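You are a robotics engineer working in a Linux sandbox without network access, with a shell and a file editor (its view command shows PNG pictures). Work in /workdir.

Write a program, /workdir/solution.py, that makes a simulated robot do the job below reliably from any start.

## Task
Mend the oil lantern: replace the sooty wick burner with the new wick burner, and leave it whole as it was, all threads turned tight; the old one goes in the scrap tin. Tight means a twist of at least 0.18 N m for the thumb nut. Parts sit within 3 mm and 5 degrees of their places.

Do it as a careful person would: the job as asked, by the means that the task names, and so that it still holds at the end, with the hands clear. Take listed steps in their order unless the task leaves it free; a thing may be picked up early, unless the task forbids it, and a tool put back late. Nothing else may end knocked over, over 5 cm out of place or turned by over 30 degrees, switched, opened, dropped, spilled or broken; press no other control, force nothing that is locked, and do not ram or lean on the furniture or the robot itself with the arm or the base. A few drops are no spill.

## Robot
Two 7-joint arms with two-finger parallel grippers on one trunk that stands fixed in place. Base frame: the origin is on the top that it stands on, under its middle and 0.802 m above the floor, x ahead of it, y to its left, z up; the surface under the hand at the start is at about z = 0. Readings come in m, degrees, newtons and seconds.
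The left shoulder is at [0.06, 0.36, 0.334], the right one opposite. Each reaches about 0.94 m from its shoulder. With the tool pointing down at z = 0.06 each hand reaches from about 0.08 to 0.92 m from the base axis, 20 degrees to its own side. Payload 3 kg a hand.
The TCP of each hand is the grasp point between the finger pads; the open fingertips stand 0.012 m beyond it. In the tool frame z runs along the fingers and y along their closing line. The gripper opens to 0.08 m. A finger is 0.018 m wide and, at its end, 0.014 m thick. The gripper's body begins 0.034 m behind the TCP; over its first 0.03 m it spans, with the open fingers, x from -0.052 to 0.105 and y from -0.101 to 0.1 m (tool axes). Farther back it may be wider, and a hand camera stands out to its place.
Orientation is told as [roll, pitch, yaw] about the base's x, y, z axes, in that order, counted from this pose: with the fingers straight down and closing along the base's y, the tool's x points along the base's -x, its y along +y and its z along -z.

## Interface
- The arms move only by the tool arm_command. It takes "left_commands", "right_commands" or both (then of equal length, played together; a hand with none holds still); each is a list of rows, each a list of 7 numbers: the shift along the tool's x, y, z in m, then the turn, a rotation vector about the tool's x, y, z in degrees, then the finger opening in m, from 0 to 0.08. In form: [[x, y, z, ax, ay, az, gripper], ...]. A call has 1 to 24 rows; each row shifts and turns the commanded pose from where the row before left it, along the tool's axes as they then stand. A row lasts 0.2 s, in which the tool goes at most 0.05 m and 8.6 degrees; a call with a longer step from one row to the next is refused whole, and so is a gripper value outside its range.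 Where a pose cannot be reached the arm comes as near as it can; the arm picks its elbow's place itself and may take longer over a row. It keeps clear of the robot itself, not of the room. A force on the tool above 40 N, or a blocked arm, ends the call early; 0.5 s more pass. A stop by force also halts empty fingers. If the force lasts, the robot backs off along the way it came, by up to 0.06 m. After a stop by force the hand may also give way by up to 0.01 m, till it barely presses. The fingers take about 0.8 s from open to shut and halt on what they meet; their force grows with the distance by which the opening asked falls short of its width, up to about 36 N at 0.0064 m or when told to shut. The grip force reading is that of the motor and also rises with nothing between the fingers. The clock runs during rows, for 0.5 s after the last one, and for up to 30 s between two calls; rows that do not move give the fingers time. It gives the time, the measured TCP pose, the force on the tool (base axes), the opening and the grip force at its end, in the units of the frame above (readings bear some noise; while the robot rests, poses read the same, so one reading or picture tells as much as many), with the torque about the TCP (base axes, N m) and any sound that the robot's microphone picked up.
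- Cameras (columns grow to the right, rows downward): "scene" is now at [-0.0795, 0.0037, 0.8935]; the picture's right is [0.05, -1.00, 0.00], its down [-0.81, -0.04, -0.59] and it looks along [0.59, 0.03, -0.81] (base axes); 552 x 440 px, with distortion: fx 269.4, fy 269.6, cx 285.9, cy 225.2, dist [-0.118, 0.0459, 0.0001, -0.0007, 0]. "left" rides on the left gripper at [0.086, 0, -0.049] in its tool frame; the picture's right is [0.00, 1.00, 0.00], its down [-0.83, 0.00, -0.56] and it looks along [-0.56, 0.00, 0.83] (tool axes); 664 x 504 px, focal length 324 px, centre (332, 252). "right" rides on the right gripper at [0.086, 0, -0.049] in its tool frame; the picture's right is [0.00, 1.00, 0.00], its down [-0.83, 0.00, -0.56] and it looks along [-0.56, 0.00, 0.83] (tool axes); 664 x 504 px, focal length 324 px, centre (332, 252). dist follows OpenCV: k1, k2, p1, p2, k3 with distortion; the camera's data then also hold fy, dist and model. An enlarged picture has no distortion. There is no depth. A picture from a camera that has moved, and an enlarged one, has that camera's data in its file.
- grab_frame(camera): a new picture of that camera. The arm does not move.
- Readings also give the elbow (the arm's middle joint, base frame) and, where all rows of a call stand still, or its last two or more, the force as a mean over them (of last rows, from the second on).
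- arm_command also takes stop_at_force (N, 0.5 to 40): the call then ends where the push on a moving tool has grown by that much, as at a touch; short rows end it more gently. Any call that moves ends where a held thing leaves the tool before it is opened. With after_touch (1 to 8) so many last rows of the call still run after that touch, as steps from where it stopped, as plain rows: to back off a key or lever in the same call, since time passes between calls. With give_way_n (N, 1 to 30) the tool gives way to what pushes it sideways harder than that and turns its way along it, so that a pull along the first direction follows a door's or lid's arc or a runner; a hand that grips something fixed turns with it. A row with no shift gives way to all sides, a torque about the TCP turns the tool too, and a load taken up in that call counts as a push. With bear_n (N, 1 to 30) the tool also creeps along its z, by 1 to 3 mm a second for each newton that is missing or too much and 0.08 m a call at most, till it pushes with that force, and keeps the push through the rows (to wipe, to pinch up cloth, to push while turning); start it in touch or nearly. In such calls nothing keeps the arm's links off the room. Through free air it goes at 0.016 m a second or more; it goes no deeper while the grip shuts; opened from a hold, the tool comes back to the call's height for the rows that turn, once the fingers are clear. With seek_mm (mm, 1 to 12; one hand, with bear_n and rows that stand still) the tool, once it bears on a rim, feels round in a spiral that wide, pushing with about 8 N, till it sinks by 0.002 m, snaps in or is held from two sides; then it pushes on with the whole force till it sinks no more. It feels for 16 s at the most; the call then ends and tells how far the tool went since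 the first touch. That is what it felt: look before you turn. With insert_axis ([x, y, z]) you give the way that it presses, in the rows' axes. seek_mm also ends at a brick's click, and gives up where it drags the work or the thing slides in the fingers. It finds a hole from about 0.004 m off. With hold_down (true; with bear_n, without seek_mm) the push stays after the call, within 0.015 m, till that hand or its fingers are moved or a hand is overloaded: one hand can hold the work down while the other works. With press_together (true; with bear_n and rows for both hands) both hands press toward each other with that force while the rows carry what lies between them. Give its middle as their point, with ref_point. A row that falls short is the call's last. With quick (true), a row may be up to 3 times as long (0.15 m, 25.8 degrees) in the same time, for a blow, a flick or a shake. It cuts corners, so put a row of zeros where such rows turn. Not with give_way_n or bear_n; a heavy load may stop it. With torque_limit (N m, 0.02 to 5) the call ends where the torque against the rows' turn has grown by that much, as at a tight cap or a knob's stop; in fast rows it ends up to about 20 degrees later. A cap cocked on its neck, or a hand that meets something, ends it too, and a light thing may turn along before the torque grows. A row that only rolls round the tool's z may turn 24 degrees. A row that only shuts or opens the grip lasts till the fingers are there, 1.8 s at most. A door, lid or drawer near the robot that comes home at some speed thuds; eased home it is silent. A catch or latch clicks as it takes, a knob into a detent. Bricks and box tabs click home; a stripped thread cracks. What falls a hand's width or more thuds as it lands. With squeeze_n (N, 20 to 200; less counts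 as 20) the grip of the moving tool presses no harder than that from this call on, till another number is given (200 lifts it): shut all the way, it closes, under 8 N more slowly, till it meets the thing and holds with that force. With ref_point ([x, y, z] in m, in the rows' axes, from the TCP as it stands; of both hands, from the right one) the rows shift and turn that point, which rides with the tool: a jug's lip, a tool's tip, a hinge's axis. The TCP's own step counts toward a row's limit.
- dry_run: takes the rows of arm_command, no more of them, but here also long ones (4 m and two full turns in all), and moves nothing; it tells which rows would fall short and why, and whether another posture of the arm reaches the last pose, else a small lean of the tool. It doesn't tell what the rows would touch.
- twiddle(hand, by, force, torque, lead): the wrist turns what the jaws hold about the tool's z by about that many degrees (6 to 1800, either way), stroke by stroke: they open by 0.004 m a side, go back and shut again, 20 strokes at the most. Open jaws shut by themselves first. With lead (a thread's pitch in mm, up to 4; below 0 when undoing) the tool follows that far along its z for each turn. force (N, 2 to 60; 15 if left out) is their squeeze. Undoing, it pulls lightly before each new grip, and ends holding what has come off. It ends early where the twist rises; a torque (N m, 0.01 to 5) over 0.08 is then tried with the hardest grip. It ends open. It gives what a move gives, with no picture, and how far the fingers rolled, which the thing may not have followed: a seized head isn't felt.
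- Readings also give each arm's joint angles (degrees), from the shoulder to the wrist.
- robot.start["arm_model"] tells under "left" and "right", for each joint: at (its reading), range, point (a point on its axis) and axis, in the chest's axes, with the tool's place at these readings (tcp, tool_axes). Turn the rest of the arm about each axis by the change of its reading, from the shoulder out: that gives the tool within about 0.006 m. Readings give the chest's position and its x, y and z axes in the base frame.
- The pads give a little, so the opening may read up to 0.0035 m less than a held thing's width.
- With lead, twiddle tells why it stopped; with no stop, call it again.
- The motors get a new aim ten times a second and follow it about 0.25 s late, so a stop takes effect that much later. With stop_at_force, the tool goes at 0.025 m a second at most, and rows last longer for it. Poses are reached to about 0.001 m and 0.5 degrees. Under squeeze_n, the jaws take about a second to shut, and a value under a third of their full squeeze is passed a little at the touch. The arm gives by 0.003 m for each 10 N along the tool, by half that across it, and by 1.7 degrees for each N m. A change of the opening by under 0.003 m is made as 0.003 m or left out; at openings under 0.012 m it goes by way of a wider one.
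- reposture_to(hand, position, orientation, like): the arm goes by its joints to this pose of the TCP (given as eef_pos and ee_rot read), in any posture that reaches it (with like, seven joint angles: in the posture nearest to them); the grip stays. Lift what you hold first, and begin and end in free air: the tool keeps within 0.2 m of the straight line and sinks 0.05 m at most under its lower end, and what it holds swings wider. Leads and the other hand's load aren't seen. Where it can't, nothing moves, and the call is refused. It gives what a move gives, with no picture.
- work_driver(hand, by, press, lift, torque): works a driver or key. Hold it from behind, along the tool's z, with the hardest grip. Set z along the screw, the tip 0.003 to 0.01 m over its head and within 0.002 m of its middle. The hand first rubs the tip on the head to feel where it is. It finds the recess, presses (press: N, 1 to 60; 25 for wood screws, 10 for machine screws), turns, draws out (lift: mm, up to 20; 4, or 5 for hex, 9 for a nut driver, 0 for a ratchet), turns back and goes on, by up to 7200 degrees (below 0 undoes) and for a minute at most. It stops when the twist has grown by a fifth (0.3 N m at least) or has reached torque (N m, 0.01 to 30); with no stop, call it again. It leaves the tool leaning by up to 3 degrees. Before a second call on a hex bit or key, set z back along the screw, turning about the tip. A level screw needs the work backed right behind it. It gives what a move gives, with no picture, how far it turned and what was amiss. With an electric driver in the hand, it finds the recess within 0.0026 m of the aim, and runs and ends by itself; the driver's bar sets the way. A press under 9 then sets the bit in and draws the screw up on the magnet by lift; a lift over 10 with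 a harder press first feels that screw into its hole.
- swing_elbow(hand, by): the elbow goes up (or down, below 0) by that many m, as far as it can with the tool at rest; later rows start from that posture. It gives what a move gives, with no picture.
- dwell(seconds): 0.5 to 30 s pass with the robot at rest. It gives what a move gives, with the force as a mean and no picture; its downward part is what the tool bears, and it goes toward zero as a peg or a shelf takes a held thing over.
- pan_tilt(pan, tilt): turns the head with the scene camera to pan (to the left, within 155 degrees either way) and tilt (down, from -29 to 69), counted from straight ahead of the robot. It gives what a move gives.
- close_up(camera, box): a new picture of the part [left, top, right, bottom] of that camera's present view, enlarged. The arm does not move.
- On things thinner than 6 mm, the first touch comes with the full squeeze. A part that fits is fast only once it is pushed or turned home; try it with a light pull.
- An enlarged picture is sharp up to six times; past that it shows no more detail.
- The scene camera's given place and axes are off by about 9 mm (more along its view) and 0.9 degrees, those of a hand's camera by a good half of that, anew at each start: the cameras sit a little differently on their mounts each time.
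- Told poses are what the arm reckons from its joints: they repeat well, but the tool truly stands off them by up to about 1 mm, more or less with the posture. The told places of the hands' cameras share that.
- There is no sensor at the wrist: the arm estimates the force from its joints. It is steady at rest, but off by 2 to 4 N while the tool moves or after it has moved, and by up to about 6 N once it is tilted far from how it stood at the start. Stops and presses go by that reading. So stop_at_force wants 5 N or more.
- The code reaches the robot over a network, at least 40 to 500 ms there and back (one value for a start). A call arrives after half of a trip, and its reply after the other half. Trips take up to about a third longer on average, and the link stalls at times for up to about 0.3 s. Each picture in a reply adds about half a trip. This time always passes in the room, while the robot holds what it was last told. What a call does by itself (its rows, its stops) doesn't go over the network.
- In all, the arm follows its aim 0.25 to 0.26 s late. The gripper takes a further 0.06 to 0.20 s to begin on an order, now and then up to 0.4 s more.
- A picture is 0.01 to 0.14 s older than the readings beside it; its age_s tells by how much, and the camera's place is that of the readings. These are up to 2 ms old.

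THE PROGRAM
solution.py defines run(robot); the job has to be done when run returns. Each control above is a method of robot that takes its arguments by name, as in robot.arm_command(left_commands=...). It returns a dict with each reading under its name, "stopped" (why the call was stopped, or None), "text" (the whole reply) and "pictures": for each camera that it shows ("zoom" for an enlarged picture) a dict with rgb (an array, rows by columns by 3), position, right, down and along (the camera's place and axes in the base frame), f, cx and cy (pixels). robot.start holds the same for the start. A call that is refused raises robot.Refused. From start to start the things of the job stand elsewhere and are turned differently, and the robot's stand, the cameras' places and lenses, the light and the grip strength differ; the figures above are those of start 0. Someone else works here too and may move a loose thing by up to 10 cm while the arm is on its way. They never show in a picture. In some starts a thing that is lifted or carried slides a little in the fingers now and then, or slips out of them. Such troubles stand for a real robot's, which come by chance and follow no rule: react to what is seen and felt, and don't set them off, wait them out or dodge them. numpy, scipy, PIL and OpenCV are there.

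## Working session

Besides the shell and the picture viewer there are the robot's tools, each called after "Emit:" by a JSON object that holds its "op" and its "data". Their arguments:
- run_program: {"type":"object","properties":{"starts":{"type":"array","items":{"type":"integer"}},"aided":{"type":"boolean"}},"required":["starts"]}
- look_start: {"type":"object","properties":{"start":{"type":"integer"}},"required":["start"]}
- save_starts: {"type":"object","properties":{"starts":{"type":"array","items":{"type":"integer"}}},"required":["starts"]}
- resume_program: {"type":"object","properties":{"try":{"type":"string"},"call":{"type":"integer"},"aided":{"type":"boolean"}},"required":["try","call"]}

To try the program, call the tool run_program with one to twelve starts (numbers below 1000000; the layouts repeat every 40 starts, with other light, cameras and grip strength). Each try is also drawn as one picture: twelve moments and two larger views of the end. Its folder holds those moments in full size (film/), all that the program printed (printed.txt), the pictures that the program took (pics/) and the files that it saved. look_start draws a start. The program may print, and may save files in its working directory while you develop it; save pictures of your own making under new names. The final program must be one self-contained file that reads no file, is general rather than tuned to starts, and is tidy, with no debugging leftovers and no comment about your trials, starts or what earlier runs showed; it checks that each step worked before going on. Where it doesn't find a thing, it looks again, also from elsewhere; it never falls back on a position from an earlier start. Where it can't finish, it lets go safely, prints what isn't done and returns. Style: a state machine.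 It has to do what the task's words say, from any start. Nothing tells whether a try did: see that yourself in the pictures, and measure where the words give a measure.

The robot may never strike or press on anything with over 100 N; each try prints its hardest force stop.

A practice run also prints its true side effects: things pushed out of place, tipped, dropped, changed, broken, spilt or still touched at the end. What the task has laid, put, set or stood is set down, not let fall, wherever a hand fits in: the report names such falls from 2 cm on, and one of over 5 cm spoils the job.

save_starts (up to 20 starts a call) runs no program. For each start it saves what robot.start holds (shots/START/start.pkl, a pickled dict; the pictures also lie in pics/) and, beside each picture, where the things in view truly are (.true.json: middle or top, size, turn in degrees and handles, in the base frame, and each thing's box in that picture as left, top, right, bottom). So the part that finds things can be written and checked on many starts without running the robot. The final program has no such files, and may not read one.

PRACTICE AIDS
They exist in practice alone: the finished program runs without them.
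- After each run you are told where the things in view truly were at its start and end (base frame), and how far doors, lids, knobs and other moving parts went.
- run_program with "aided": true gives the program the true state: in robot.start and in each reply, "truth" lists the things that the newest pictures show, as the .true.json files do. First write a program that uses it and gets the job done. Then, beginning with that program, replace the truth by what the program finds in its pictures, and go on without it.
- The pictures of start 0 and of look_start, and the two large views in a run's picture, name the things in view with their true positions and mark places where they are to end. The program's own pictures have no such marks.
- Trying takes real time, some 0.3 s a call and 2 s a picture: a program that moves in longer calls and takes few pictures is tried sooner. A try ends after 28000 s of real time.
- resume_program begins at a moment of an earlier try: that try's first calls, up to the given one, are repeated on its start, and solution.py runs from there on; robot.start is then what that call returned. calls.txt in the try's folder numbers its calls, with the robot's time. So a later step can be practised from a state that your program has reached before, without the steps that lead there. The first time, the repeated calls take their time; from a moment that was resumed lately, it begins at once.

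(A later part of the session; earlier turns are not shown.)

```bash
cd /workdir/dev; sed -n 1,560p core.py
```

```text
"""Mend the oil lantern: take it apart, swap its wick burner, and put it together again.

The right arm does the work and its hand camera guides it: things are found by fitting the outlines
of their known shapes to the pictures. Lengths are in metres and angles in degrees. A pose is a 4 x 4
matrix; that of a thing lies at the middle of its foot, that of the hand is upright while the fingers
point down, with x the way the camera looks and y along the closing line.
"""
from collections import Counter, namedtuple
from contextlib import suppress
from enum import Enum, auto
from functools import lru_cache
from itertools import product
from typing import NamedTuple

import cv2
import numpy as np
from numpy.linalg import inv, norm
from scipy.ndimage import gaussian_filter1d
from scipy.spatial import ConvexHull
from scipy.spatial.transform import Rotation


class Setback(Exception):
    """A step did not work, so the task in hand has to be taken up afresh."""


# ---------------------------------------------------------------------------------------- geometry

def rigid(shift=(0, 0, 0), turn=(0, 0, 0)):
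    pose = np.eye(4)
    pose[:3, :3] = Rotation.from_rotvec(turn, degrees=True).as_matrix()
    pose[:3, 3] = shift
    return pose


def stance(position, yaw=0.0, pitch=0.0, roll=0.0):
    pose = rigid(position)
    pose[:3, :3] = Rotation.from_euler("xyz", (roll, pitch, yaw), degrees=True).as_matrix()
    return pose


def angles(pose):
    """Yaw, pitch and roll, with the yaw counted along the wrist's range of travel."""
    roll, pitch, yaw = Rotation.from_matrix(pose[:3, :3]).as_euler("xyz", degrees=True)
    return np.array([(yaw + 125) % 360 - 125, pitch, roll])


def coordinates(pose):
    return np.r_[pose[:3, 3], angles(pose)]


def yaw_of(pose):
    return angles(pose)[0]


def tilt_of(pose):
    return np.degrees(np.arccos(np.clip(pose[2, 2], -1, 1)))


def heading_of(vector):
    return np.degrees(np.arctan2(vector[1], vector[0]))


def turn_between(first, second):
    """The lesser turn from the one yaw to the other."""
    return (second - first + 180) % 360 - 180


def raised(pose, height):
    return rigid((0, 0, height)) @ pose


def carry(pose, points):
    return np.asarray(points) @ pose[:3, :3].T + pose[:3, 3]


def unit(angle):
    return np.stack([np.cos(np.radians(angle)), np.sin(np.radians(angle))], -1)


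def ticks(reach, step):
    return np.arange(-round(reach / step), round(reach / step) + 1) * step


def lattice(xs, ys, zs=(0.0,)):
    return np.stack(np.meshgrid(xs, ys, zs), -1).reshape(-1, 3)


# ------------------------------------------------------------------------------------------ shapes
# A shape is a list of convex parts. A part's cue names what sets it off from its surroundings
# ("-" for the lack of it, None for a part that only hides others); a flat mark is not solid.
# Of an arc, only the stretch of outline counts that faces up (1) or down (-1) the shape's axis.

Part = namedtuple("Part", "points cue solid arc", defaults=(True, 0))


def lathe(cue, *profile, x=0.0, arc=0):
    ring = unit(np.arange(0, 360, 7.5))
    points = [np.c_[ring * radius + (x, 0), np.full(len(ring), z)] for radius, z in profile]
    return Part(np.vstack(points), cue, len(profile) > 1, arc)


def block(cue, half_x, half_y, low, high, rounding=0.0):
    corners = lattice((rounding - half_x, half_x - rounding), (rounding - half_y, half_y - rounding), (low, high))
    if rounding:
        corners = np.vstack([corners + (*rounding * way, 0) for way in unit(np.arange(0, 360, 30))])
    return Part(corners, cue)


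def placed(shape, pose, seen=True):
    parts = [part._replace(points=carry(pose, part.points)) for part in shape]
    return parts if seen else [Part(part.points, None) for part in parts]


def points_of(shape, pose):
    return carry(pose, np.vstack([part.points for part in shape]))


def lowest(shape, pose):
    return points_of(shape, pose)[:, 2].min()


LEVEL = 0.01  # top of the work board
DECK, RING_TOP, POST_TOP, PLATE_TOP, STUD_TOP = 0.04, 0.0483, 0.1412, 0.1452, 0.156
POST_X, BASE_RADIUS, KNOB_RADIUS = 0.052, 0.0677, 0.0195
THREAD_LENGTH, THREAD_PITCH = 0.006, 0.001
TIN_FLOOR, TIN_RIM = 0.004, 0.03
LOWEST_GRIP = 0.017  # of the TCP over the board
TIN_HALF, BOARD_HALF = np.array([0.065, 0.05]), np.array([0.185, 0.45])

BOARD = [block("grey", *BOARD_HALF, -0.001, 0.0)]
TIN = [block("red", *TIN_HALF, 0.0, TIN_RIM, rounding=0.01)]
FRAME = [lathe("green", (BASE_RADIUS, 0.028), (0.058, DECK)), lathe("-light", (0.0283, RING_TOP))]
FRAME += [lathe("green", (0.00495, DECK), (0.00495, POST_TOP), x=x) for x in (-POST_X, POST_X)]
POSTS = lattice((-POST_X, POST_X), (0,), np.arange(STUD_TOP - 0.003, DECK, -0.005))
SOCKET = [lathe("light", (0.0151, 0.0503)), lathe("-light", (0.0112, 0.0503))]


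def stud(foot, x):
    return lathe("-green", (0.00295, foot), (0.00295, STUD_TOP - 0.001), (0.002, STUD_TOP), x=x)


def burner(body, wick):
    return [lathe(body, (0.0104, 0.0), (0.0104, 0.01)),
            lathe(body, (0.0159, 0.0101), (0.0159, 0.0257), (0.005, 0.0336)),
            lathe(wick, (0.0042, 0.0336), (0.0042, 0.0455))]


class Kind(NamedTuple):
    shape: list
    radius: float
    height: float
    grip: float  # height of the TCP over the foot
    width: float  # opening of the fingers while they hold it
    gap: float  # opening of the fingers to take it
    lead_in: float  # how far it drops from the brink of its seat
    sure: float  # least quality of a fit that counts as seeing it
    plain: float = 0.48  # the same, where it may lie any way up
    squeeze: float = 200
    askew: float = 0.4  # how far from square to its axis it can be gripped, as a sine
    rights: float = 20  # greatest tilt from which it comes upright by itself
    rests: tuple = (90, 180)  # tilts at which it stays


NUT = Kind([lathe("gold", (0.0055, 0.0), (0.0055, 0.004)), lathe("gold", (0.0125, 0.004), (0.0125, 0.0152)),
            lathe("light", (0.0125, 0.0152), arc=-1), lathe("-light", (0.00325, 0.0152)), lathe("-light", (0.00325, 0.0))],
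           radius=0.013, height=0.015, grip=0.017, width=0.0245, gap=0.036, lead_in=0.004, sure=0.4, askew=1)
HOOD = Kind([block("green", 0.06585, 0.02885, 0.0, 0.004),
             lathe(None, (0.016, 0.0041), (KNOB_RADIUS, 0.028), (KNOB_RADIUS, 0.033), (0.008, 0.038))],
            radius=0.072, height=0.039, grip=0.0275, width=0.037, gap=0.052, lead_in=0.015, sure=0.45,
            rights=45, rests=(110, 154))
CHIMNEY = Kind([lathe("glass", (0.0275, 0.0), arc=-1), lathe("-glass", (0.0245, 0.0), arc=1),
                lathe("-glass", (0.0275, 0.1), arc=-1), lathe("glass", (0.0275, 0.1), arc=1),
                lathe(None, (0.0275, 0.0), (0.0275, 0.1))._replace(solid=False)],
               radius=0.028, height=0.1, grip=0.091, width=0.055, gap=0.08, lead_in=0.009, sure=0.22, plain=0.23, squeeze=20)
NEW_BURNER = Kind(burner("gold", "-gold"),
                  radius=0.016, height=0.046, grip=0.0235, width=0.0305, gap=0.048, lead_in=0.01, sure=0.35, askew=0.6)
OLD_BURNER = NEW_BURNER._replace(shape=burner("soot", "soot"), sure=0.25)


def resting(kind, place, tilt, heading):
    """The pose of a thing that rests on this place, with its top leaning toward the heading."""
    pose = stance((0, 0, 0), heading, tilt) @ rigid((0, 0, -kind.height / 2), (0, 0, 90))
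    return rigid(place) @ raised(pose, -lowest(kind.shape, pose))


def grip_point(kind, pose):
    """Where the TCP goes to take a thing however it lies, with the fingertips clear of what bears it."""
    place = carry(pose, (0, 0, kind.grip))
    return np.r_[place[:2], max(place[2], lowest(kind.shape, pose) + LOWEST_GRIP)]


def right_way_up(pose, before):
    """The two ends of the chimney look alike; its top is the one that points as before, or the way it fell."""
    end_for_end = pose @ rigid((0, 0, CHIMNEY.height), (180, 0, 0))
    way = before[:3, 2] + np.r_[((pose + end_for_end) / 2 - before)[:2, 3], 0] / CHIMNEY.height * (tilt_of(before) < 45)
    upright = abs(pose[2, 2]) > 0.5
    return pose if (pose[2, 2] if upright else pose[:3, 2] @ way) > 0 else end_for_end


# ------------------------------------------------------------------------------------------ vision

LENS = (-0.086, 0, 0.049)  # in the hand's frame
CUES = {
    "gold": lambda r, g, b, v: np.clip(np.minimum(1.5 * g - 0.5 * r - b, r - b) / v / 0.3, 0, 1),
    "green": lambda r, g, b, v: np.clip((g - np.maximum(r, b)) / v / 0.12, 0, 1),
    "red": lambda r, g, b, v: np.clip((r - 2 * g + b) / v / 0.4, 0, 1),
    "grey": lambda r, g, b, v: np.clip(1.4 - (v - 0.08 - np.minimum(np.minimum(r, g), b)) / v / 0.25, 0, 1),
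    "glass": lambda r, g, b, v: np.clip((2 * g - r - b) / v / 0.07, -0.3, 3),
    "soot": lambda r, g, b, v: np.clip((0.75 - v) / 0.3, 0, 1) * np.clip(1.5 - abs(2 * g - r - b) / v / 0.15, 0, 1),
    "light": lambda r, g, b, v: np.log(v) / 0.5,
}


def sample(image, pixels):
    pixels = pixels.astype(np.float32)
    return cv2.remap(image, pixels[..., 0], pixels[..., 1], cv2.INTER_LINEAR, borderMode=cv2.BORDER_REPLICATE)


def grey_of(picture):
    """The colour that the camera gives to the grey board."""
    colours = picture["rgb"][:2 * len(picture["rgb"]) // 3].reshape(-1, 3).astype(float)
    top = colours.max(1)
    plain = (top - colours.min(1) < 0.2 * top) & (top > np.median(top)) & (top < 252)
    return np.median(colours[plain] if plain.any() else colours, 0)


class Hull:
    """The outline of a convex part in a picture."""

    def __init__(self, pixels):
        self.order = cv2.convexHull(pixels.astype(np.float32), returnPoints=False).ravel()
        self.corners = pixels[self.order]
        sides = np.roll(self.corners, -1, 0) - self.corners
        self.lengths = norm(sides, axis=1) + 1e-9
        self.normals = sides[:, ::-1] * (1, -1) / self.lengths[:, None]

    def covers(self, pixels):
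        return (pixels @ self.normals.T - (self.corners * self.normals).sum(1)).max(1) < 2

    def spread(self, points):
        """Points of the part, evenly spread along this outline, with their normals in the picture."""
        ends = np.cumsum(self.lengths)
        count = int(np.clip(ends[-1] / 4, 12, 150))
        along = (np.arange(count) + 0.5) * ends[-1] / count
        side = np.searchsorted(ends, along)
        share = ((ends[side] - along) / self.lengths[side])[:, None]
        corners = points[self.order]
        return share * corners[side] + (1 - share) * np.roll(corners, -1, 0)[side], self.normals[side]


class View:
    """A picture with its camera. Screens are the outlines of things close in front of the lens."""

    def __init__(self, picture, hand, mount, grey):
        self.hand = hand
        self.told = rigid(carry(hand, LENS))
        axes = np.column_stack([picture[name] for name in ("right", "down", "along")])
        self.told[:3, :3] = Rotation.from_matrix(axes).as_matrix()
        self.camera = self.told @ mount
        self.focal = picture["f"]
        self.centre = np.array([picture["cx"], picture["cy"]]) - 0.5
        self.rgb = (picture["rgb"] / grey).astype(np.float32)
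        self.size = np.array(self.rgb.shape[1::-1])
        self.screens = []
        self.cues = {}

    def local(self, points):
        return (points - self.camera[:3, 3]) @ self.camera[:3, :3]

    def pixels(self, points):
        local = self.local(points)
        return self.centre + self.focal * local[..., :2] / np.maximum(local[..., 2:], 0.01)

    def screen(self, points):
        self.screens.append(Hull(self.pixels(points)))

    def paint_out(self, points):
        """Paints a convex thing over with the board's grey."""
        corners = Hull(self.pixels(points)).corners.astype(np.int32)
        cv2.fillConvexPoly(self.rgb, corners, (1, 1, 1))
        cv2.polylines(self.rgb, [corners], True, (1, 1, 1), 10)
        self.cues = {}

    def shows(self, pixels):
        shown = ((pixels > 3) & (pixels < self.size - 4)).all(1)
        for hull in self.screens:
            shown &= ~hull.covers(pixels)
        return shown

    def cue(self, name, blur=0.7):
        if (name, blur) not in self.cues:
            if name.startswith("-"):
                image = -self.cue(name[1:], blur)
            elif blur > 0.7:
                image = cv2.GaussianBlur(self.cue(name), (0, 0), blur)
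            else:
                r, g, b = cv2.split(cv2.GaussianBlur(self.rgb, (0, 0), blur))
                image = CUES[name](r, g, b, np.maximum(np.maximum(r, g), b) + 0.08)
            self.cues[name, blur] = image
        return self.cues[name, blur]

    def outline(self, shape, pose):
        """Yields the cue, points and picture normals of each stretch of outline that should show."""
        hulls = [Hull(self.pixels(carry(pose, part.points))) for part in shape]
        eye_height = (inv(pose) @ self.camera)[2, 3]
        for part, hull in zip(shape, hulls):
            if part.cue is None:
                continue
            points, normals = hull.spread(part.points)
            pixels = self.pixels(carry(pose, points))
            shown = self.shows(pixels)
            if part.arc:
                way = self.pixels(carry(pose, points + (0, 0, 0.001 * part.arc))) - pixels
                shown &= (way * normals).sum(1) > 0.35 * norm(way, axis=1)
            for other, other_hull in zip(shape, hulls):
                if other.solid and other is not part:
                    heights, z = other.points[:, 2], points[:, 2]
                    in_front = np.where(eye_height > z, heights.max() - z, z - heights.min()) > 1e-4
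                    shown &= ~(other_hull.covers(pixels) & (in_front | (other.cue == part.cue)))
            if shown.any():
                yield part.cue, points[shown], normals[shown]

    def edges(self, cue, pixels, normals, span):
        """How far along each normal the best edge with that cue lies, and whether there is one."""
        steps = ticks(span + 3, 0.5)
        lines = pixels[:, None] + steps[:, None] * normals[:, None]
        level = sample(self.cue(cue), lines)
        if cue.endswith("glass"):
            slope = -gaussian_filter1d(level, 3, axis=1, order=1)
        else:
            slope = norm(gaussian_filter1d(sample(self.rgb, lines), 1.4, axis=1, order=1), axis=2)
        before, here, after, offsets = slope[:, 4:-6], slope[:, 5:-5], slope[:, 6:-4], steps[5:-5]
        fall = level[:, :-10] - level[:, 10:]
        is_edge = (here >= before) & (here > after) & (fall > 0.25)
        score = is_edge * np.minimum(fall, 0.8) * np.sqrt(abs(here)) / (1 + (offsets / span) ** 2)
        best = np.arange(len(pixels)), score.argmax(1)
        bend = np.minimum(before[best] - 2 * here[best] + after[best], -1e-9)
        return offsets[best[1]] + 0.25 * np.clip((before[best] - after[best]) / bend, -1, 1), score[best] > 0

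    def contrast(self, shape, pose, shifts, blur):
        """How well the shape stands out from the picture at each of these shifts of its pose, 0 to 1."""
        total, count = np.zeros(len(shifts)), 10
        for cue, points, normals in self.outline(shape, pose):
            pixels = self.pixels(carry(pose, points[::2]) + shifts[:, None])
            image, step = self.cue(cue, blur), 1.5 * blur * normals[::2]
            total += np.clip(2 * (sample(image, pixels - step) - sample(image, pixels + step)), 0, 1).sum(1)
            count += len(step)
        return total / count


# Slack is how far a fit may shift and turn a pose along and about its own axes.
STANDING = (0.02, 0.02, 0, 0, 0, 0)
TURNING = (0.02, 0.02, 0, 0, 0, 10)
RISING = (0.02, 0.02, 0.02, 0, 0, 0)
FREE = (0.02, 0.02, 0.02, 15, 15, 15)
FIXED = (0, 0, 0, 0, 0, 0)

Sighting = namedtuple("Sighting", "pose quality")


def fit(views, shape, pose, slack, spans=(8, 5, 3, 2), mount_slack=FIXED):
    """Fits the shape's outline to the edges in the views; the quality is the share of it that meets one.

    With mount_slack, the place of the camera on the hand is fitted too and the views are put right.
    """
    scale = np.r_[slack, mount_slack] * np.tile(np.repeat((1, np.pi / 180), 3), 2)
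    gone = np.zeros(12)
    for span in spans:
        slopes, misses, count = [np.zeros((0, 12))], [np.zeros(0)], 10
        for view in views:
            for cue, points, normals in view.outline(shape, pose):
                world = carry(pose, points)
                offsets, seen = view.edges(cue, view.pixels(world), normals, span)
                local = view.local(world)
                depth = local[:, 2:]
                pull = view.focal / depth * np.c_[normals, -(normals * local[:, :2] / depth).sum(1)]
                own = pull @ view.camera[:3, :3].T @ pose[:3, :3]
                slopes.append(np.c_[own, np.cross(points, own), -pull, -np.cross(local, pull)][seen] * scale)
                misses.append(offsets[seen])
                count += len(points)
        slopes, misses = np.vstack(slopes), np.concatenate(misses)
        step = np.zeros(12)
        for width in (span, span / 2, span / 4, span / 4):
            weighted = slopes.T / (1 + ((misses - slopes @ step) / width) ** 2) ** 2 / span
            step = np.linalg.solve(weighted @ slopes + np.eye(12), weighted @ misses - gone)
        gone += step
        change = step * scale
        pose = pose @ rigid(change[:3], np.degrees(change[3:6]))
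        for view in views:
            view.camera = view.camera @ rigid(change[6:9], np.degrees(change[9:]))
    return Sighting(pose, np.sum(abs(misses - slopes @ step) < 1.2) / count)


def locate(views, shape, guesses, shifts, slack, blur=3, tries=4, avoid=(), credible=lambda pose: True):
    """Tries every guess at every shift, except at the places to avoid, and fits from the likeliest."""
    ranked = []
    for guess in guesses:
        scores = sum(view.contrast(shape, guess, shifts, blur) for view in views)
        for place in avoid:
            scores[norm(points_of(shape, guess).mean(0) + shifts - place, axis=1) < 0.022] = 0
        ranked.append((scores.max(), rigid(shifts[scores.argmax()]) @ guess))
    ranked.sort(key=lambda entry: -entry[0])
    fits = [fit(views, shape, pose, slack, (4 * blur, 2 * blur, 4, 3, 2)) for _, pose in ranked[:tries]]
    return max((Sighting(pose, quality * credible(pose)) for pose, quality in fits), key=lambda seen: seen.quality)


def search(views, shape, places, yaws=None, blur=3):
    """Seeks an upright shape within 0.05 m of any of these places."""
    guesses = [stance(place, yaw) for place in places for yaw in ((0,) if yaws is None else yaws)]
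    offsets = ticks(0.05, blur / 700)
    return locate(views, shape, guesses, lattice(offsets, offsets), STANDING if yaws is None else TURNING, blur)


# --------------------------------------------------------------------------------------------- arm

TOOL_AXES = np.array([-1, 1, -1])
FULLY_OPEN = 0.08
PALM, WRIST = 0.034, 0.21  # behind the TCP
FOREARM_END = np.array([(0.088 + 0.058 * x, y, 0.058 * z)  # from the wrist: back, to the left and up
                        for x, z in unit(np.arange(180, 361, 30)) for y in np.arange(-0.06, 0.11, 0.027)])


class Hand:
    """Moves one hand, and keeps count of the pose that it was last told to take (its aim)."""

    def __init__(self, robot, side):
        self.robot, self.side, self.reply = robot, side, robot.start
        self.aim = self.pose
        self.gap = FULLY_OPEN
        self.rows = []

    def reading(self, name):
        return np.array(self.reply[f"{self.side}_{name}"])

    @property
    def pose(self):
        return stance(self.reading("eef_pos"), *self.reading("ee_rot")[::-1])

    @property
    def width(self):
        return float(self.reading("width"))

    def row(self, shift=(0, 0, 0), turn=(0, 0, 0)):
        shift, turn = np.round(shift, 4), np.round(turn, 2)
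        self.rows.append([*map(float, shift * TOOL_AXES), *map(float, turn * TOOL_AXES), self.gap])
        self.aim = self.aim @ rigid(shift, turn)

    def row_to(self, pose):
        step = inv(self.aim) @ pose
        self.row(step[:3, 3], Rotation.from_matrix(step[:3, :3]).as_rotvec(degrees=True))

    def send(self, **options):
        """Plays the rows that were lined up; tells whether the call was stopped."""
        rows, self.rows = self.rows, []
        self.reply = self.robot.arm_command(**{f"{self.side}_commands": rows}, **options)
        stopped = self.reply["stopped"]
        if stopped and "row's line" in stopped:
            self.aim[2, 3] = self.pose[2, 3]
        elif stopped:
            self.aim = self.pose
        return bool(stopped)

    def move(self, target, pace=0.04, **options):
        """Goes straight to the target, easing in and out; tells whether it fell short.

        Half of what the hand misses its aim by is made good in the next move.
        """
        for _ in range(5):
            start = coordinates(self.aim)
            way = coordinates(target) - start
            count = max(norm(way[:3]) / pace, norm(way[3:]) / 7.5)
            part = 1 / max(np.ceil(count / 19), 1)
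            shares = np.r_[1, 2, np.full(int(count * part), 3), 2, 1] if count > 0.5 else np.ones(1)
            for share in np.cumsum(shares) / shares.sum():
                point = start + share * part * way
                self.row_to(stance(point[:3], *point[3:]))
            self.row()
            if self.send(**options):
                return True
            miss = coordinates(self.pose) - coordinates(self.aim)
            arrived = norm(miss[:3]) < 0.002 and norm(miss[3:]) < 1.5
            point = coordinates(self.aim) + (0.5 if arrived else 1) * miss
            self.aim = stance(point[:3], *point[3:])
            if arrived and part == 1:
                return False
        return True

    def reposture(self, place, joints):
        self.reply = self.robot.reposture_to(hand=self.side, position=list(place), orientation=[0, 0, 0], like=list(joints))
        self.aim = self.pose

    def press(self, depth, force):
        """Feels its way straight down; tells whether it met anything."""
        count = int(np.clip(depth / 0.0015, 1, 22))
        for _ in range(count):
            self.row_to(raised(self.aim, -depth / count))
        self.row()
        return self.send(stop_at_force=force)

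    def grip(self, gap, **options):
        self.gap = gap
        self.row()
        self.row()
        self.send(**options)
        return self.width

    def roll(self, angle, step=22.5):
        count = int(np.ceil(abs(angle) / step - 1e-6))
        for _ in range(count):
            self.row(turn=(0, 0, angle / count))
        self.row()


@lru_cache
def hand_outside(gap):
    """Points on the outside of the hand and the wrist, and the bounding planes of each part, in the hand's frame."""
    finger = ((0, PALM), (0, -0.012), (0.018, -0.012), (0.032, 0.008), (0.048, 0.024))
    fingers = [[(x, side * (gap / 2 + y), z) for x in (-0.009, 0.009) for y, z in finger] for side in (-1, 1)]
    body = lattice((-0.032, 0, 0.032), ticks(0.104, 0.013), (PALM, 0.08))
    keel = ((-0.105, 0.08), (-0.105, 0.056), (-0.09, 0.047), (-0.07, 0.036), (-0.05, PALM), (0.052, 0.05), (0.052, 0.08))
    spine = [(x, y, z) for x, z in keel for y in (-0.022, 0, 0.022)]
    wrist = [(*0.06 * way, z) for way in unit(np.arange(0, 360, 20)) for z in (0.11, 0.15, 0.19, 0.23, 0.27)]
    parts = (*fingers, body, spine, wrist)
    return np.vstack(parts), [ConvexHull(part).equations for part in parts]


def finger_faces(gap):
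    """The sides of the two fingers that face the camera, in the hand's frame."""
    face = np.array([(0, -0.012), (0.014, -0.012), (0.07, 0.04), (0.03, 0.04), (0, 0.012)]) + (gap / 2, 0)
    return [np.c_[np.full(len(face), -0.009), face * (side, 1)] for side in (-1, 1)]


# ------------------------------------------------------------------------------------------- bench

REACH = 0.77  # from the shoulder, with the fingers straight down and the elbow well up
STROKE = 90  # of the wrist on a nut
PITCHES = np.arange(-33, 58, 3)  # at which the hand stays clear of the board at its lowest grip
LEANS = (-33, -15, 0, 15, 30, 45)  # pitches that are tried for getting at a thing
CLUTTER_TOP = LEVEL + 0.011
AIRSPACE = BOARD_HALF + (0.14, 0.08)  # over and round the board, free of furniture


def best_pitch(kind, grasp):
    """The pitch of the hand at which a thing held like this is best set down, and what is then amiss.

    Upright is best, on its side comes next, and upside down is the worst that is stable.
    """
    tilts = np.array([tilt_of(stance((0, 0, 0), pitch=pitch) @ grasp) for pitch in PITCHES])
    amiss = np.min([40 * tilts / kind.rights, *(2 * abs(tilts - rest) + 0.45 * rest for rest in kind.rests)], 0)
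    amiss += 0.05 * abs(PITCHES)
    return PITCHES[amiss.argmin()], amiss.min()


class Thing:
    """A part of the lantern, with its seat there."""

    def __init__(self, name, kind, seat, fitted=True):
        self.name, self.kind, self.seat, self.fitted = name, kind, rigid(seat), fitted
        self.pose = None  # where it was last seen off its seat
```

```bash
cd /workdir/dev; sed -n 560,1100p core.py
```

```text
        self.pose = None  # where it was last seen off its seat
        self.spot = None  # where it is to be parked
        self.rise = 0.0  # how far a nut has come up its stud
        self.astray = False  # it may lie anywhere and any way up
        self.fell = False  # it came to lie where it does by a fall


class Bench:
    """What is known of the things on the work board, and of the room that they leave the hand."""

    def __init__(self, shoulder):
        self.shoulder = shoulder
        self.board = self.lantern = self.tin = None
        self.clutter = np.zeros((0, 2))  # places on the board that are not bare
        self.blocked = []  # poses that the hand did not get to
        self.nuts = [Thing(f"{which} thumb nut", NUT, (x, 0, PLATE_TOP))
                     for which, x in (("first", -POST_X), ("second", POST_X))]
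        self.hood = Thing("hood", HOOD, (0, 0, POST_TOP))
        self.chimney = Thing("chimney", CHIMNEY, (0, 0, DECK))
        self.old = Thing("sooty burner", OLD_BURNER, (0, 0, DECK))
        self.new = Thing("new burner", NEW_BURNER, (0, 0, DECK), fitted=False)
        self.things = [*self.nuts, self.hood, self.chimney, self.old, self.new]

    def all_over(self, margin=0.0):
        return carry(self.board, lattice(np.arange(-0.15 - margin, 0.2 + margin, 0.1), ticks(0.4 + margin, 0.1)))

    def seat_of(self, thing):
        return self.lantern @ raised(thing.seat, thing.rise)

    def pose_of(self, thing):
        return self.seat_of(thing) if thing.fitted else thing.pose

    def lantern_shape(self):
        shape = FRAME + ([] if self.old.fitted or self.new.fitted else SOCKET)
        for nut in self.nuts:
            if not nut.fitted:
                shape.append(stud(PLATE_TOP if self.hood.fitted else POST_TOP, nut.seat[0, 3]))
        for thing in self.things:
            if thing.fitted:
                shape += placed(thing.kind.shape, raised(thing.seat, thing.rise), thing not in (self.old, self.chimney))
        return shape

    def lantern_top(self):
        return LEVEL + (POST_TOP + HOOD.height if self.hood.fitted else STUD_TOP)

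    def ways_to_lie(self, thing, places, tilts):
        """Poses in which a fallen thing may have come to rest: at these places, or on the lantern."""
        ledges = carry(self.lantern, lattice((-0.04, 0.04), (0,), (DECK + 0.004, PLATE_TOP)))
        return [resting(thing.kind, place, tilt, heading) for place in (*places, *ledges) for tilt in tilts
                for heading in np.arange(0, 360, 15 if thing.kind.height > 0.05 or thing is self.hood else 30)
                if tilt % 180 or not heading or (thing is self.hood and heading < 180)]

    def could_rest(self, thing, pose):
        """Whether a thing at this pose would neither be sunk in what bears it nor float."""
        middle, bottom = points_of(thing.kind.shape, pose).mean(0), lowest(thing.kind.shape, pose)
        floor = LEVEL * (abs(carry(inv(self.board), middle)[:2]) < BOARD_HALF - 0.02).all()
        return bottom > floor - 0.004 and (bottom < LEVEL + TIN_RIM or norm((middle - self.lantern[:3, 3])[:2]) < 0.08)

    def is_seated(self, thing):
        off = inv(self.lantern @ thing.seat) @ thing.pose
        square = abs(off[1, 0]) < 0.1 or thing is not self.hood
        return square and tilt_of(off) < 8 and norm(off[:2, 3]) < 0.003 and off[2, 3] < 0.003 + THREAD_LENGTH * (thing.kind is NUT)

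    def is_in_tin(self, thing):
        middle = carry(inv(self.tin) @ thing.pose, (0, 0, thing.kind.height / 2))
        return (abs(middle[:2]) < TIN_HALF - 0.01).all()

    def stands_free(self, thing):
        """Whether the thing stands upright on the board where the hand can take it from straight above."""
        foot = thing.pose[:3, 3]
        hand = stance(foot + (0, 0, thing.kind.grip), self.pick_yaw(thing))
        room = self.clearance(hand, thing.kind.gap, self.obstacles(thing))
        return tilt_of(thing.pose) < 12 and abs(foot[2] - LEVEL) < 0.003 and room > 0.004

    def obstacles(self, but, place=None):
        """Upright cylinders, as x, y, top and radius, round everything but one thing; of the clutter, what is near."""
        rim = [(x, y) for x in ticks(TIN_HALF[0], 0.013) for y in (-TIN_HALF[1], TIN_HALF[1])]
        rim += [(x, y) for x in (-TIN_HALF[0], TIN_HALF[0]) for y in ticks(TIN_HALF[1], 0.0125)]
        found = [(self.tin, (x, y, TIN_RIM), 0.007) for x, y in rim]
        found += [(self.lantern, (0, 0, DECK), BASE_RADIUS), (self.lantern, (0, 0, RING_TOP), 0.032)]
        for thing in self.things:
            if thing is not but:
                pose, kind = self.pose_of(thing), thing.kind
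                found.append((pose, (0, 0, kind.height), KNOB_RADIUS if thing is self.hood else kind.radius))
                if thing is self.hood:
                    found += [(pose, (x, y, 0.004), 0.017) for x in ticks(0.052, 0.026) for y in (-0.015, 0.015)]
        near = norm(self.clutter - (self.pose_of(but)[:3, 3] if place is None else place)[:2], axis=1) < 0.11
        return np.array([(*carry(pose, top), radius) for pose, top, radius in found]
                        + [(x, y, CLUTTER_TOP, 0.0035) for x, y in self.clutter[near]])

    def forearm_points(self, pose):
        """Points round the end of the forearm, which stands off the hand's axis toward the shoulder."""
        wrist, axis = carry(pose, (0, 0, WRIST)), pose[:3, 2]
        back = np.r_[self.shoulder - wrist[:2], 0]
        left = np.cross(back, axis) / norm(np.cross(back, axis))
        return wrist + FOREARM_END @ np.array([np.cross(axis, left), left, axis])

    def clearance(self, pose, gap, obstacles):
        """The room that the hand has at this pose and opening, within the arm's reach and the wrist's travel.

        Whatever stands between the board and the robot counts as a steep slope. Beyond the board's
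        airspace, and where the hand was stopped before, there is little room.
        """
        points, parts = hand_outside(gap)
        points = np.vstack([carry(pose, points), self.forearm_points(pose)])
        posts = carry(inv(pose) @ self.lantern, POSTS)
        aside = norm(points[:, None, :2] - obstacles[:, :2], axis=2) - obstacles[:, 3]
        above = points[:, None, 2] - obstacles[:, 2]
        local = carry(inv(self.board), points)
        inside = (AIRSPACE - abs(np.c_[local[:, 0].clip(0), local[:, 1]])).min()
        marks, (yaw, pitch, _) = lattice((-0.1, 0), (-0.05, 0.05), (0, WRIST)), angles(pose)
        return min(np.maximum(aside, 10 * above).min(), 0.005 + max(inside, 0.05 * inside),
                   *((posts @ planes[:, :3].T + planes[:, 3]).max(1).min() - 0.005 for planes in parts),
                   *(0.1 * abs(carry(pose, marks) - carry(other, marks)).max() - 0.003 for other in self.blocked),
                   np.maximum((abs(local[:, :2]) - BOARD_HALF).max(1), 10 * local[:, 2]).min(),
                   (local[:, 0] + BOARD_HALF[0] + 0.03 + 0.4 * local[:, 2]).min(),
                   self.spare_reach(pose),
                   0.003 * (yaw - self.bearing(pose[:3, 3]) + 107 + min(pitch, 0)))

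    def bearing(self, place):
        return heading_of(place[:2] - self.shoulder)

    def spare_reach(self, pose):
        return REACH + 0.01 - norm(carry(pose, (0, 0, WRIST))[:2] - self.shoulder)

    def drawn_in(self, place, distance):
        """The nearest place that is no farther than this from the shoulder."""
        return np.r_[self.shoulder + min(norm(place[:2] - self.shoulder), distance) * unit(self.bearing(place)), place[2]]

    def within_wrist(self, place, yaws, sweep=0):
        """Those of these yaws, and of their opposites, that the wrist can take at this place."""
        low, high = max(self.bearing(place) - 105, -115) + sweep, min(self.bearing(place) + 195, 225) - sweep
        return [yaw for yaw in np.add.outer(yaws, (-360, -180, 0, 180, 360)).ravel() if low <= yaw <= high]

    def best_yaw(self, foot, thing, yaws=None, sweep=0):
        """The yaw that suits the wrist and leaves the upright hand most room."""
        bearing, place, obstacles = self.bearing(foot), np.add(foot, (0, 0, thing.kind.grip)), self.obstacles(thing, foot)
        return max(self.within_wrist(foot, bearing + ticks(80, 10) if yaws is None else yaws, sweep),
                   key=lambda yaw: min(self.clearance(stance(place, yaw), thing.kind.gap, obstacles), 0.025) - 2e-5 * abs(yaw - bearing))

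    def pick_yaw(self, thing):
        return self.best_yaw(thing.pose[:3, 3], thing, [yaw_of(thing.pose) + 90] if thing is self.hood else None)

    def seat_yaw(self, thing):
        """The yaw at which the hand gets at a thing on the lantern, past the posts and the knob."""
        turns = (90,) if thing is self.hood else (0,) if thing.kind is NUT else (-35, 35)
        return self.best_yaw(self.seat_of(thing)[:3, 3], thing, yaw_of(self.lantern) + np.array(turns),
                             sweep=STROKE / 2 * (thing.kind is NUT))

    def leaning(self, place, yaw):
        """The pose of the hand at a place, or as near as it gets, with the fingers leaning outward if it is far."""
        place = self.drawn_in(place, REACH + 0.11)
        lean = 250 * max(norm(place[:2] - self.shoulder) - REACH + 0.01, 0)
        return rigid(place, (*lean * unit(self.bearing(place) - 90), 0)) @ stance((0, 0, 0), yaw)

    def way_to_take(self, thing):
        """The pose of the hand round a thing however it lies, or None if there is no room for one.

        The closing line is level, and square to the thing's axis if that can be. The more of its fall
        can be undone with that grip, the better.
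        """
        pose, kind, obstacles = thing.pose, thing.kind, self.obstacles(thing)
        place, ways = grip_point(kind, pose), []
        for yaw in self.within_wrist(place, heading_of(pose[:3, 2]) + np.arange(0, 180, 10)):
            askew = abs(unit(yaw + 90) @ pose[:2, 2]) + (thing is self.hood) * abs(unit(yaw + 90) @ pose[:2, 1])
            for pitch, lift in product(LEANS, (0, 0.008)):
                hand = stance(place + (0, 0, lift), yaw, pitch)
                grasp = inv(hand) @ pose
                if (askew > kind.askew or points_of(kind.shape, grasp)[:, 2].max() > PALM - 0.002
                        or thing is self.hood and tilt_of(grasp) > 97):
                    continue
                room = min(self.clearance(hand @ rigid((0, 0, back)), kind.gap, obstacles) for back in (0, 0.025, 0.05))
                amiss = abs(pitch) if thing is self.old else best_pitch(kind, grasp)[1] + 0.1 * abs(pitch)
                amiss += 100 * askew + 0.02 * abs(yaw - self.bearing(place)) + 3e3 * lift
                if room > -0.002:
                    ways.append((amiss + 3e4 * max(0.005 - room, 0), hand))
        return min(ways, key=lambda way: way[0], default=(0, None))[1]

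    def way_to_tip(self, hood):
        """The poses between which the shut fingers press a long edge of the upturned hood down and out, or None."""
        obstacles, ways = self.obstacles(hood), []
        for side in (-1, 1):
            edge, way = carry(hood.pose, (0, 0.025 * side, 0)), np.r_[unit(heading_of(side * hood.pose[:3, 1])), -1]
            start = edge + (0, 0, 0.021)
            end = start + way * (start[2] - lowest(HOOD.shape, hood.pose) - 0.022)
            for yaw in self.within_wrist(edge, [heading_of(way)]):
                poses = self.leaning(start, yaw), self.leaning(end, yaw)
                room = min(self.clearance(pose, 0.0, obstacles) for pose in poses)
                if room > 0:
                    ways.append((min(room, 0.02) - edge[2], poses))
        return max(ways, key=lambda way: way[0], default=(0, None))[1]

    def way_to_shove(self, thing):
        """The poses between which the shut fingers push a thing out of a corner, the way it is least apt to roll."""
        pose, obstacles, points = thing.pose, self.obstacles(thing), points_of(thing.kind.shape, thing.pose)
        middle = carry(pose, (0, 0, 0 if thing is self.hood else thing.kind.height / 2))
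        middle[2] = max(middle[2], points[:, 2].min() + LOWEST_GRIP, points[:, 2].max() - PALM + 0.004)
        radius = norm((points - middle)[:, :2], axis=1).max()
        with_thing = np.vstack([obstacles, (*middle[:2], points[:, 2].max(), radius)])
        in_the_way = obstacles[obstacles[:, 2] > points[:, 2].min() + 0.003]
        posts = carry(self.lantern, POSTS)
        axis = pose[:3, 1 if thing is self.hood else 2]
        ways = []
        for turn in np.arange(0, 360, 20):
            way = np.r_[unit(heading_of(axis) + turn), 0]
            start, end, goal = middle - (radius + 0.035) * way, middle + 0.01 * way, middle + (radius + 0.03) * way
            space = min((norm(in_the_way[:, :2] - goal[:2], axis=1) - in_the_way[:, 3]).min(),
                        4 * (norm(posts - (middle + goal) / 2, axis=1).min() - radius),
                        (BOARD_HALF - abs(carry(inv(self.board), goal)[:2])).min(), 0.08)
            for yaw, pitch in product(self.within_wrist(middle, heading_of(way) + np.arange(0, 180, 30)), LEANS):
                poses = [stance(place, yaw, pitch) for place in np.linspace(start, end, 6)]
                room = self.clearance(poses[0], 0.0, with_thing)
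                for along in poses[:0:-1]:
                    room = min(room, self.clearance(along, 0.0, obstacles)) if room > -0.002 else room
                if room > -0.002:
                    merit = 20 * min(room, 0.005) + space - 0.1 * abs(np.cross(axis, way)[2]) - 1e-4 * abs(pitch)
                    ways.append((merit, (poses[0], poses[-1])))
        if not ways:
            raise Setback(f"there is no room to get at the {thing.name}")
        return max(ways, key=lambda way: way[0])[1]

    def open_cells(self, thing, step=0.01, briefly=False):
        """Places on the board, and how much room to spare this thing and the hand round it would have there.

        Briefly, it may also lie where others are to be parked.
        """
        cells = carry(self.board, lattice(np.arange(0.09 - BOARD_HALF[0], BOARD_HALF[0] - 0.05, step), ticks(0.4, step)))
        xy, own = cells[:, :2], thing.kind
        taken = [(self.lantern[:2, 3], BASE_RADIUS, STUD_TOP), (self.tin[:2, 3], norm(TIN_HALF), TIN_RIM)]
        taken += [(pose[:2, 3], 0.02, 0) for pose in self.blocked]
        for other in self.things:
            place = other.spot if other.fitted else other.pose[:3, 3]
            if other is not thing and place is not None and not (briefly and other.fitted):
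                taken.append((place[:2], other.kind.radius, other.kind.height))
        room = np.minimum(REACH - 0.02 - norm(xy - self.shoulder, axis=1),
                          (BOARD_HALF - abs(carry(inv(self.board), cells)[:, :2])).min(1) - own.radius - 0.025)
        for place, radius, height in taken:
            apart = max(radius + own.radius + 0.04, (0.12 + radius) * (height > 0.05), (0.12 + own.radius) * (own.height > 0.05))
            room = np.minimum(room, norm(xy - place, axis=1) - apart)
        if len(self.clutter):
            room = np.minimum(room, norm(xy[:, None] - self.clutter, axis=2).min(1) - own.radius - 0.03)
        return cells, room

    def free_spot(self, thing):
        cells, room = self.open_cells(thing)
        return cells[np.argmax(np.minimum(room, 0.005) - 0.02 * norm(cells - self.lantern[:3, 3], axis=1))]

    def way_to_stand(self, thing, grasp):
        """The pose of the hand that sets a stray thing down in the open.

        The thing comes upright if this grip allows it. Else it is laid with room for a grip that will,
        even if it rolls a little.
        """
        kind, pitch = thing.kind, best_pitch(thing.kind, grasp)[0]
        down = stance((0, 0, 0), pitch=pitch)
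        middle = carry(down @ grasp, (0, 0, kind.height / 2))
        down[:3, 3] = *-middle[:2], max(-lowest(kind.shape, down @ grasp), LOWEST_GRIP) + 0.002
        laid, poses = down @ grasp, [down]
        if laid[2, 2] < 0.5:
            again = stance(grip_point(kind, laid), heading_of(-laid[:3, 2]), PITCHES[0])
            poses += [again @ rigid((0, rolled, 0)) for rolled in (-0.025, 0.025)]
        cells, room = self.open_cells(thing, 0.025, briefly=len(poses) > 1)
        ways = []
        for index in np.argsort(-room)[:150]:
            obstacles = self.obstacles(thing, cells[index])
            for turn in np.arange(-75, 91 if abs(pitch) > 35 else 166, 30):
                if (turn + yaw_of(poses[-1]) + 60) % 360 < 230:
                    frame = stance(cells[index], self.bearing(cells[index]) + turn)
                    spare = min(self.clearance(frame @ pose, kind.gap, obstacles) for pose in poses)
                    ways.append((min(spare, 0.018) + 0.1 * min(room[index], 0.02) - 1e-5 * abs(turn), frame @ down))
        return max(ways, key=lambda way: way[0])[1]


# --------------------------------------------------------------------------------------------- job

class State(Enum):
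    SURVEY = auto()
    CALIBRATE = auto()
    TAKE_STOCK = auto()
    NEXT_TASK = auto()
    UNSCREW = auto()
    TAKE_OFF = auto()
    PICK_UP = auto()
    PARK = auto()
    SCRAP = auto()
    FIT = auto()
    SCREW_DOWN = auto()
    TIGHTEN = auto()
    INSPECT = auto()
    FIND_LANTERN = auto()
    HUNT = auto()
    RETRIEVE = auto()
    SHOVE = auto()
    STAND_UP = auto()
    TURN_BACK = auto()
    GIVE_UP = auto()
    WITHDRAW = auto()
    DONE = auto()


Task = namedtuple("Task", "thing goal")

SURVEY_PLACES = [(0.47, -0.33, 0.42), (0.47, -0.15, 0.42), (0.47, 0.03, 0.42)]
EASY_PLACE, EASY_POSTURE = (0.72, -0.36, 0.33), (0, 24, 0, 88, 0, 68, 0)
IDLE_PLACE = (0.42, 0.47, 0.42)  # of the left hand
PECKS = [rigid((*0.00045 * np.sqrt(k) * unit(137.5 * k), 0), (0, 0, (0, 0.8, -0.8)[k % 3])) for k in range(14)]
TIGHT = 0.2  # N m
MAX_VISITS = 16  # to one state, for one task
MAX_SETBACKS = 40


class Job:
    """The state machine. Each state is the method of that name, and gives the state to go on with."""

    def __init__(self, robot):
        self.robot = robot
        self.hand = Hand(robot, "right")
        self.bench = bench = Bench(np.add(robot.start["chest position"], robot.start["arm_model"]["right"]["point"][0])[:2])
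        self.mount, self.grey = np.eye(4), np.full(3, 180.0)
        self.overview, self.offsets, self.doubtful = [], [], []
        self.held, self.grasp = None, None
        self.first_yaw, self.lantern_lost = None, False
        self.visits, self.setbacks = Counter(), 0
        self.tasks = [Task(thing, State.PARK) for thing in (*bench.nuts, bench.hood, bench.chimney)]
        self.tasks += [Task(bench.old, State.SCRAP)]
        self.tasks += [Task(thing, State.FIT) for thing in (bench.new, bench.chimney, bench.hood, *bench.nuts)]

    def run(self):
        state = State.SURVEY
        while state is not State.DONE:
            self.visits[state] += state is not State.NEXT_TASK
            if self.visits[state] > MAX_VISITS:
                state = State.DONE if state is State.WITHDRAW else State.GIVE_UP
                continue
            try:
                state = getattr(self, state.name.lower())()
            except (Setback, self.robot.Refused) as trouble:
                print(f"{state.name}: {trouble}")
                state = self.after_setback(state)

    def after_setback(self, state):
        self.hand.rows, self.hand.aim = [], self.hand.pose
        self.setbacks += 1
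        if state is State.WITHDRAW:
            return state
        if self.setbacks > MAX_SETBACKS:
            return State.GIVE_UP
        return State.SURVEY if self.bench.tin is None else State.NEXT_TASK

    def task_done(self):
        self.tasks.pop(0)
        self.visits.clear()
        self.doubtful, self.bench.blocked = [], []
        return State.NEXT_TASK

    # ---- looking

    def look(self):
        """Takes a picture. The camera's told place is rid of its steady offset from the arm's readings."""
        picture = self.robot.grab_frame(camera="right")["pictures"]["right"]
        self.offsets.append(picture["position"] - carry(self.hand.pose, LENS))
        hand = rigid(self.offsets[-1] - np.median(self.offsets, 0)) @ self.hand.pose
        view = View(picture, hand, self.mount, self.grey)
        for face in finger_faces(self.hand.width):
            view.screen(carry(hand, face))
        return view

    def look_at(self, place, yaw):
        """Takes a picture of a place from a little way off, at this yaw. The hand stays over the board."""
        board = self.bench.board
        spot = carry(inv(board), np.r_[place[:2] - 0.06 * unit(yaw), self.travel_height()])
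        spot[:2] = spot[:2].clip(0.03 - BOARD_HALF, BOARD_HALF + (0.04, -0.03))
        self.travel(self.bench.leaning(carry(board, spot), yaw))
        return self.look()

    def look_around(self, place, turn=0):
        return [self.look_at(place, self.bench.bearing(place) + turn + side) for side in (-70, 40, 150)]

    def look_over_table(self):
        views = []
        for place in sorted(SURVEY_PLACES, key=lambda place: norm(place - self.hand.aim[:3, 3])):
            self.travel(stance(place))
            views.append(self.look())
        return views

    def see_lantern(self, view):
        """Brings the lantern's pose up to date; tells how far it was off."""
        shape, before = self.bench.lantern_shape(), self.bench.lantern
        seen = fit([view], shape, before, TURNING, spans=(4, 3, 2))
        if seen.quality < 0.6:
            guesses = [before @ stance((0, 0, 0), turn) for turn in ticks(20, 4)]
            other = locate([view], shape, guesses, lattice(ticks(0.02, 0.002), ticks(0.02, 0.002)), TURNING, blur=2)
            seen = max(seen, other, key=lambda sighting: sighting.quality)
        if seen.quality < 0.48:
            self.lantern_lost = True
            raise Setback("the lantern is not where it was")
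        self.bench.lantern = seen.pose
        return norm((seen.pose - before)[:2, 3])

    def see_held(self, view):
        """Measures how the held thing sits in the fingers, then screens it off in the view."""
        thing, hand = self.held, view.hand
        shifts = lattice(ticks(0.006, 0.001), (0,), ticks(0.009, 0.001)) @ hand[:3, :3].T
        slack = np.array((0.001, 0.005, 0.005, 3, 1, 3) if thing.kind is HOOD else (0.005, 0.001, 0.005, 0.3, 2, 0))
        seen = locate([view], thing.kind.shape, [hand @ self.grasp], shifts, slack * (1, 1, 1, 0, 0, 1), blur=2)
        guesses = [hand @ stance((0, 0, 0), yaw, pitch) @ self.grasp
                   for pitch in ticks(21, 3) for yaw in ticks(28 * (thing.kind is HOOD), 4)]
        swung = locate([view], thing.kind.shape, guesses, shifts, slack, blur=2, tries=6)
        if swung.quality > seen.quality + 0.08:
            seen = swung
        if seen.quality < max(thing.kind.sure, 0.3):
            thing.astray = True
            raise Setback(f"cannot make out the {thing.name} in the fingers")
        self.grasp = inv(hand) @ seen.pose
        for part in thing.kind.shape:
            view.screen(carry(seen.pose, part.points))

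    def see_standing(self, thing, view):
        """Brings the pose of a loose, upright thing up to date; tells how far it was off."""
        before = thing.pose
        seen = search([view], thing.kind.shape, [before[:3, 3]], yaw_of(before) + ticks(20, 10) if thing.kind is HOOD else None)
        if seen.quality < thing.kind.sure:
            thing.astray = True
            raise Setback(f"the {thing.name} does not stand where it should")
        thing.pose = seen.pose
        return norm((seen.pose - before)[:2, 3])

    def see_seated(self, thing, views):
        """Measures a thing on its seat; gives its pose."""
        seen = fit(views, thing.kind.shape, self.bench.seat_of(thing), RISING, (10, 6, 3, 2))
        if seen.quality < 0.75 * thing.kind.sure:
            thing.pose, thing.fitted, thing.astray = self.bench.seat_of(thing), False, True
            self.lantern_lost = True
            raise Setback(f"cannot make out the {thing.name} on its seat")
        if thing.kind is NUT:
            thing.rise = seen.pose[2, 3] - (self.bench.lantern @ thing.seat)[2, 3]
        return seen.pose

    def see_fallen(self, thing, views, places, tilts):
        """Seeks a thing any way up, at these places and on the lantern, but not where its like are known to be."""
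        bench, cue = self.bench, thing.kind.shape[0].cue
        seated = fit(views, thing.kind.shape, bench.seat_of(thing), RISING, (6, 4, 3, 2))
        shape = [part._replace(cue=part.cue or cue) for part in thing.kind.shape]
        avoid = [points_of(other.kind.shape, bench.pose_of(other)).mean(0) for other in bench.things
                 if other is not thing and other.kind.shape[0].cue == cue]
        if cue in ("green", "glass"):
            greens = placed(FRAME, bench.lantern) + placed(HOOD.shape, bench.pose_of(bench.hood)) * (thing is not bench.hood)
            for view, part in product(views, greens):
                view.paint_out(part.points)

        def credible(pose):
            in_view = sum(view.shows(view.pixels(points_of(shape, pose))).mean() for view in views)
            return bench.could_rest(thing, pose) * min(in_view / 2, 1)

        offsets = ticks(0.05, 0.004)
        seen = locate(views, shape, bench.ways_to_lie(thing, places, tilts), lattice(offsets, offsets), FREE,
                      tries=24, avoid=avoid + self.doubtful, credible=credible)
        if seated.quality > max(seen.quality - 0.05, thing.kind.plain):
            return seated
        return seen._replace(pose=right_way_up(seen.pose, thing.pose)) if thing is bench.chimney else seen

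    # ---- moving

    def travel_height(self):
        return self.bench.lantern_top() + 0.025 + (norm(self.grasp[:3, 3]) if self.held else 0.012)

    def go(self, target, pace=0.04, **options):
        """Goes straight to the target; where it is stopped, it backs away along the way it came."""
        start = self.hand.aim
        stopped = self.hand.move(target, min(pace, 0.02) if self.held else pace, **options)
        self.check_grip()
        if stopped:
            self.bench.blocked.append(target)
            self.hand.move(start, 0.01, stop_at_force=20)
            raise Setback("the hand was stopped on its way")

    def rise(self, pace=0.04):
        if self.hand.aim[2, 3] < self.travel_height() - 0.002:
            self.go(raised(self.hand.aim, self.travel_height() - self.hand.aim[2, 3]), pace)

    def travel(self, target):
        """Goes up, across over the top of the lantern, and down to the target. Far out, the hand comes in to turn."""
        self.rise()
        bench, start, end = self.bench, self.hand.aim, raised(target, max(self.travel_height() - target[2, 3], 0))
        way = np.linspace(coordinates(start), coordinates(end), 9)[1:-1]
        if any(bench.spare_reach(stance(point[:3], *point[3:])) < -0.01 for point in way):
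            for pose in (start, end):
                self.go(stance(bench.drawn_in(pose[:3, 3], REACH - 0.03), yaw_of(pose)))
        self.go(end)
        if target[2, 3] < self.travel_height() - 0.001:
            self.go(target)

    def unwind(self):
        """Brings the arm back to an easy posture, high over the table, if its elbow or wrist has wound round."""
        joints = self.hand.reading("joint angles")
        if abs(joints[2]) > (60 if self.held else 35) or not -205 < joints[6] < 115:
            self.rise()
            self.hand.move(stance(EASY_PLACE), 0.02)
            with suppress(self.robot.Refused):
                self.hand.reposture(EASY_PLACE, EASY_POSTURE)
            self.check_grip()

    def check_grip(self):
        thing = self.held
        if thing and ("left the tool" in str(self.hand.reply["stopped"]) or self.hand.width < 0.45 * thing.kind.width):
            self.held, thing.pose, thing.astray, thing.fell = None, self.hand.pose @ self.grasp, True, True
            raise Setback(f"the {thing.name} slipped out of the fingers")

    def pinch(self, thing):
        width = self.hand.grip(0.0, squeeze_n=thing.kind.squeeze)
        if abs(width - thing.kind.width) > (0.5 * thing.kind.width if thing.astray else 0.004):
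            raise Setback(f"the fingers did not close on the {thing.name}")
        return width

    def take(self, thing, pose, target):
        """Brings the open fingers round the thing at this pose, takes hold of it and lifts it, unless it is caught."""
        self.go(target, 0.005, stop_at_force=8)
        self.pinch(thing)
        self.now_holding(thing, pose)
        caught = self.hand.move(self.hand.aim @ rigid((0, 0, 0.05 if thing.astray else 0.02)), 0.003, stop_at_force=10)
        self.check_grip()
        if caught:
            self.hand.move(target, 0.003, stop_at_force=20)
            self.open_fingers()
            thing.astray = self.lantern_lost = True
            raise Setback(f"the {thing.name} is caught on something")
        self.rise(0.01)

    def now_holding(self, thing, pose):
        if thing.kind is not HOOD and not thing.astray:
            pose = stance(pose[:3, 3], yaw_of(self.hand.pose))
        self.held, self.grasp = thing, inv(self.hand.pose) @ pose
        thing.pose, thing.fitted, thing.fell = pose, False, False

    def lower(self, target, beyond=0.002):
        """Lowers the held thing till it bears, twice if that was early; tells how far above the target that was."""
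        for _ in range(2):
            self.hand.press(self.hand.aim[2, 3] - target[2, 3] + beyond, 5)
            self.check_grip()
            short = self.hand.pose[2, 3] - target[2, 3]
            if short < 0.0015:
```

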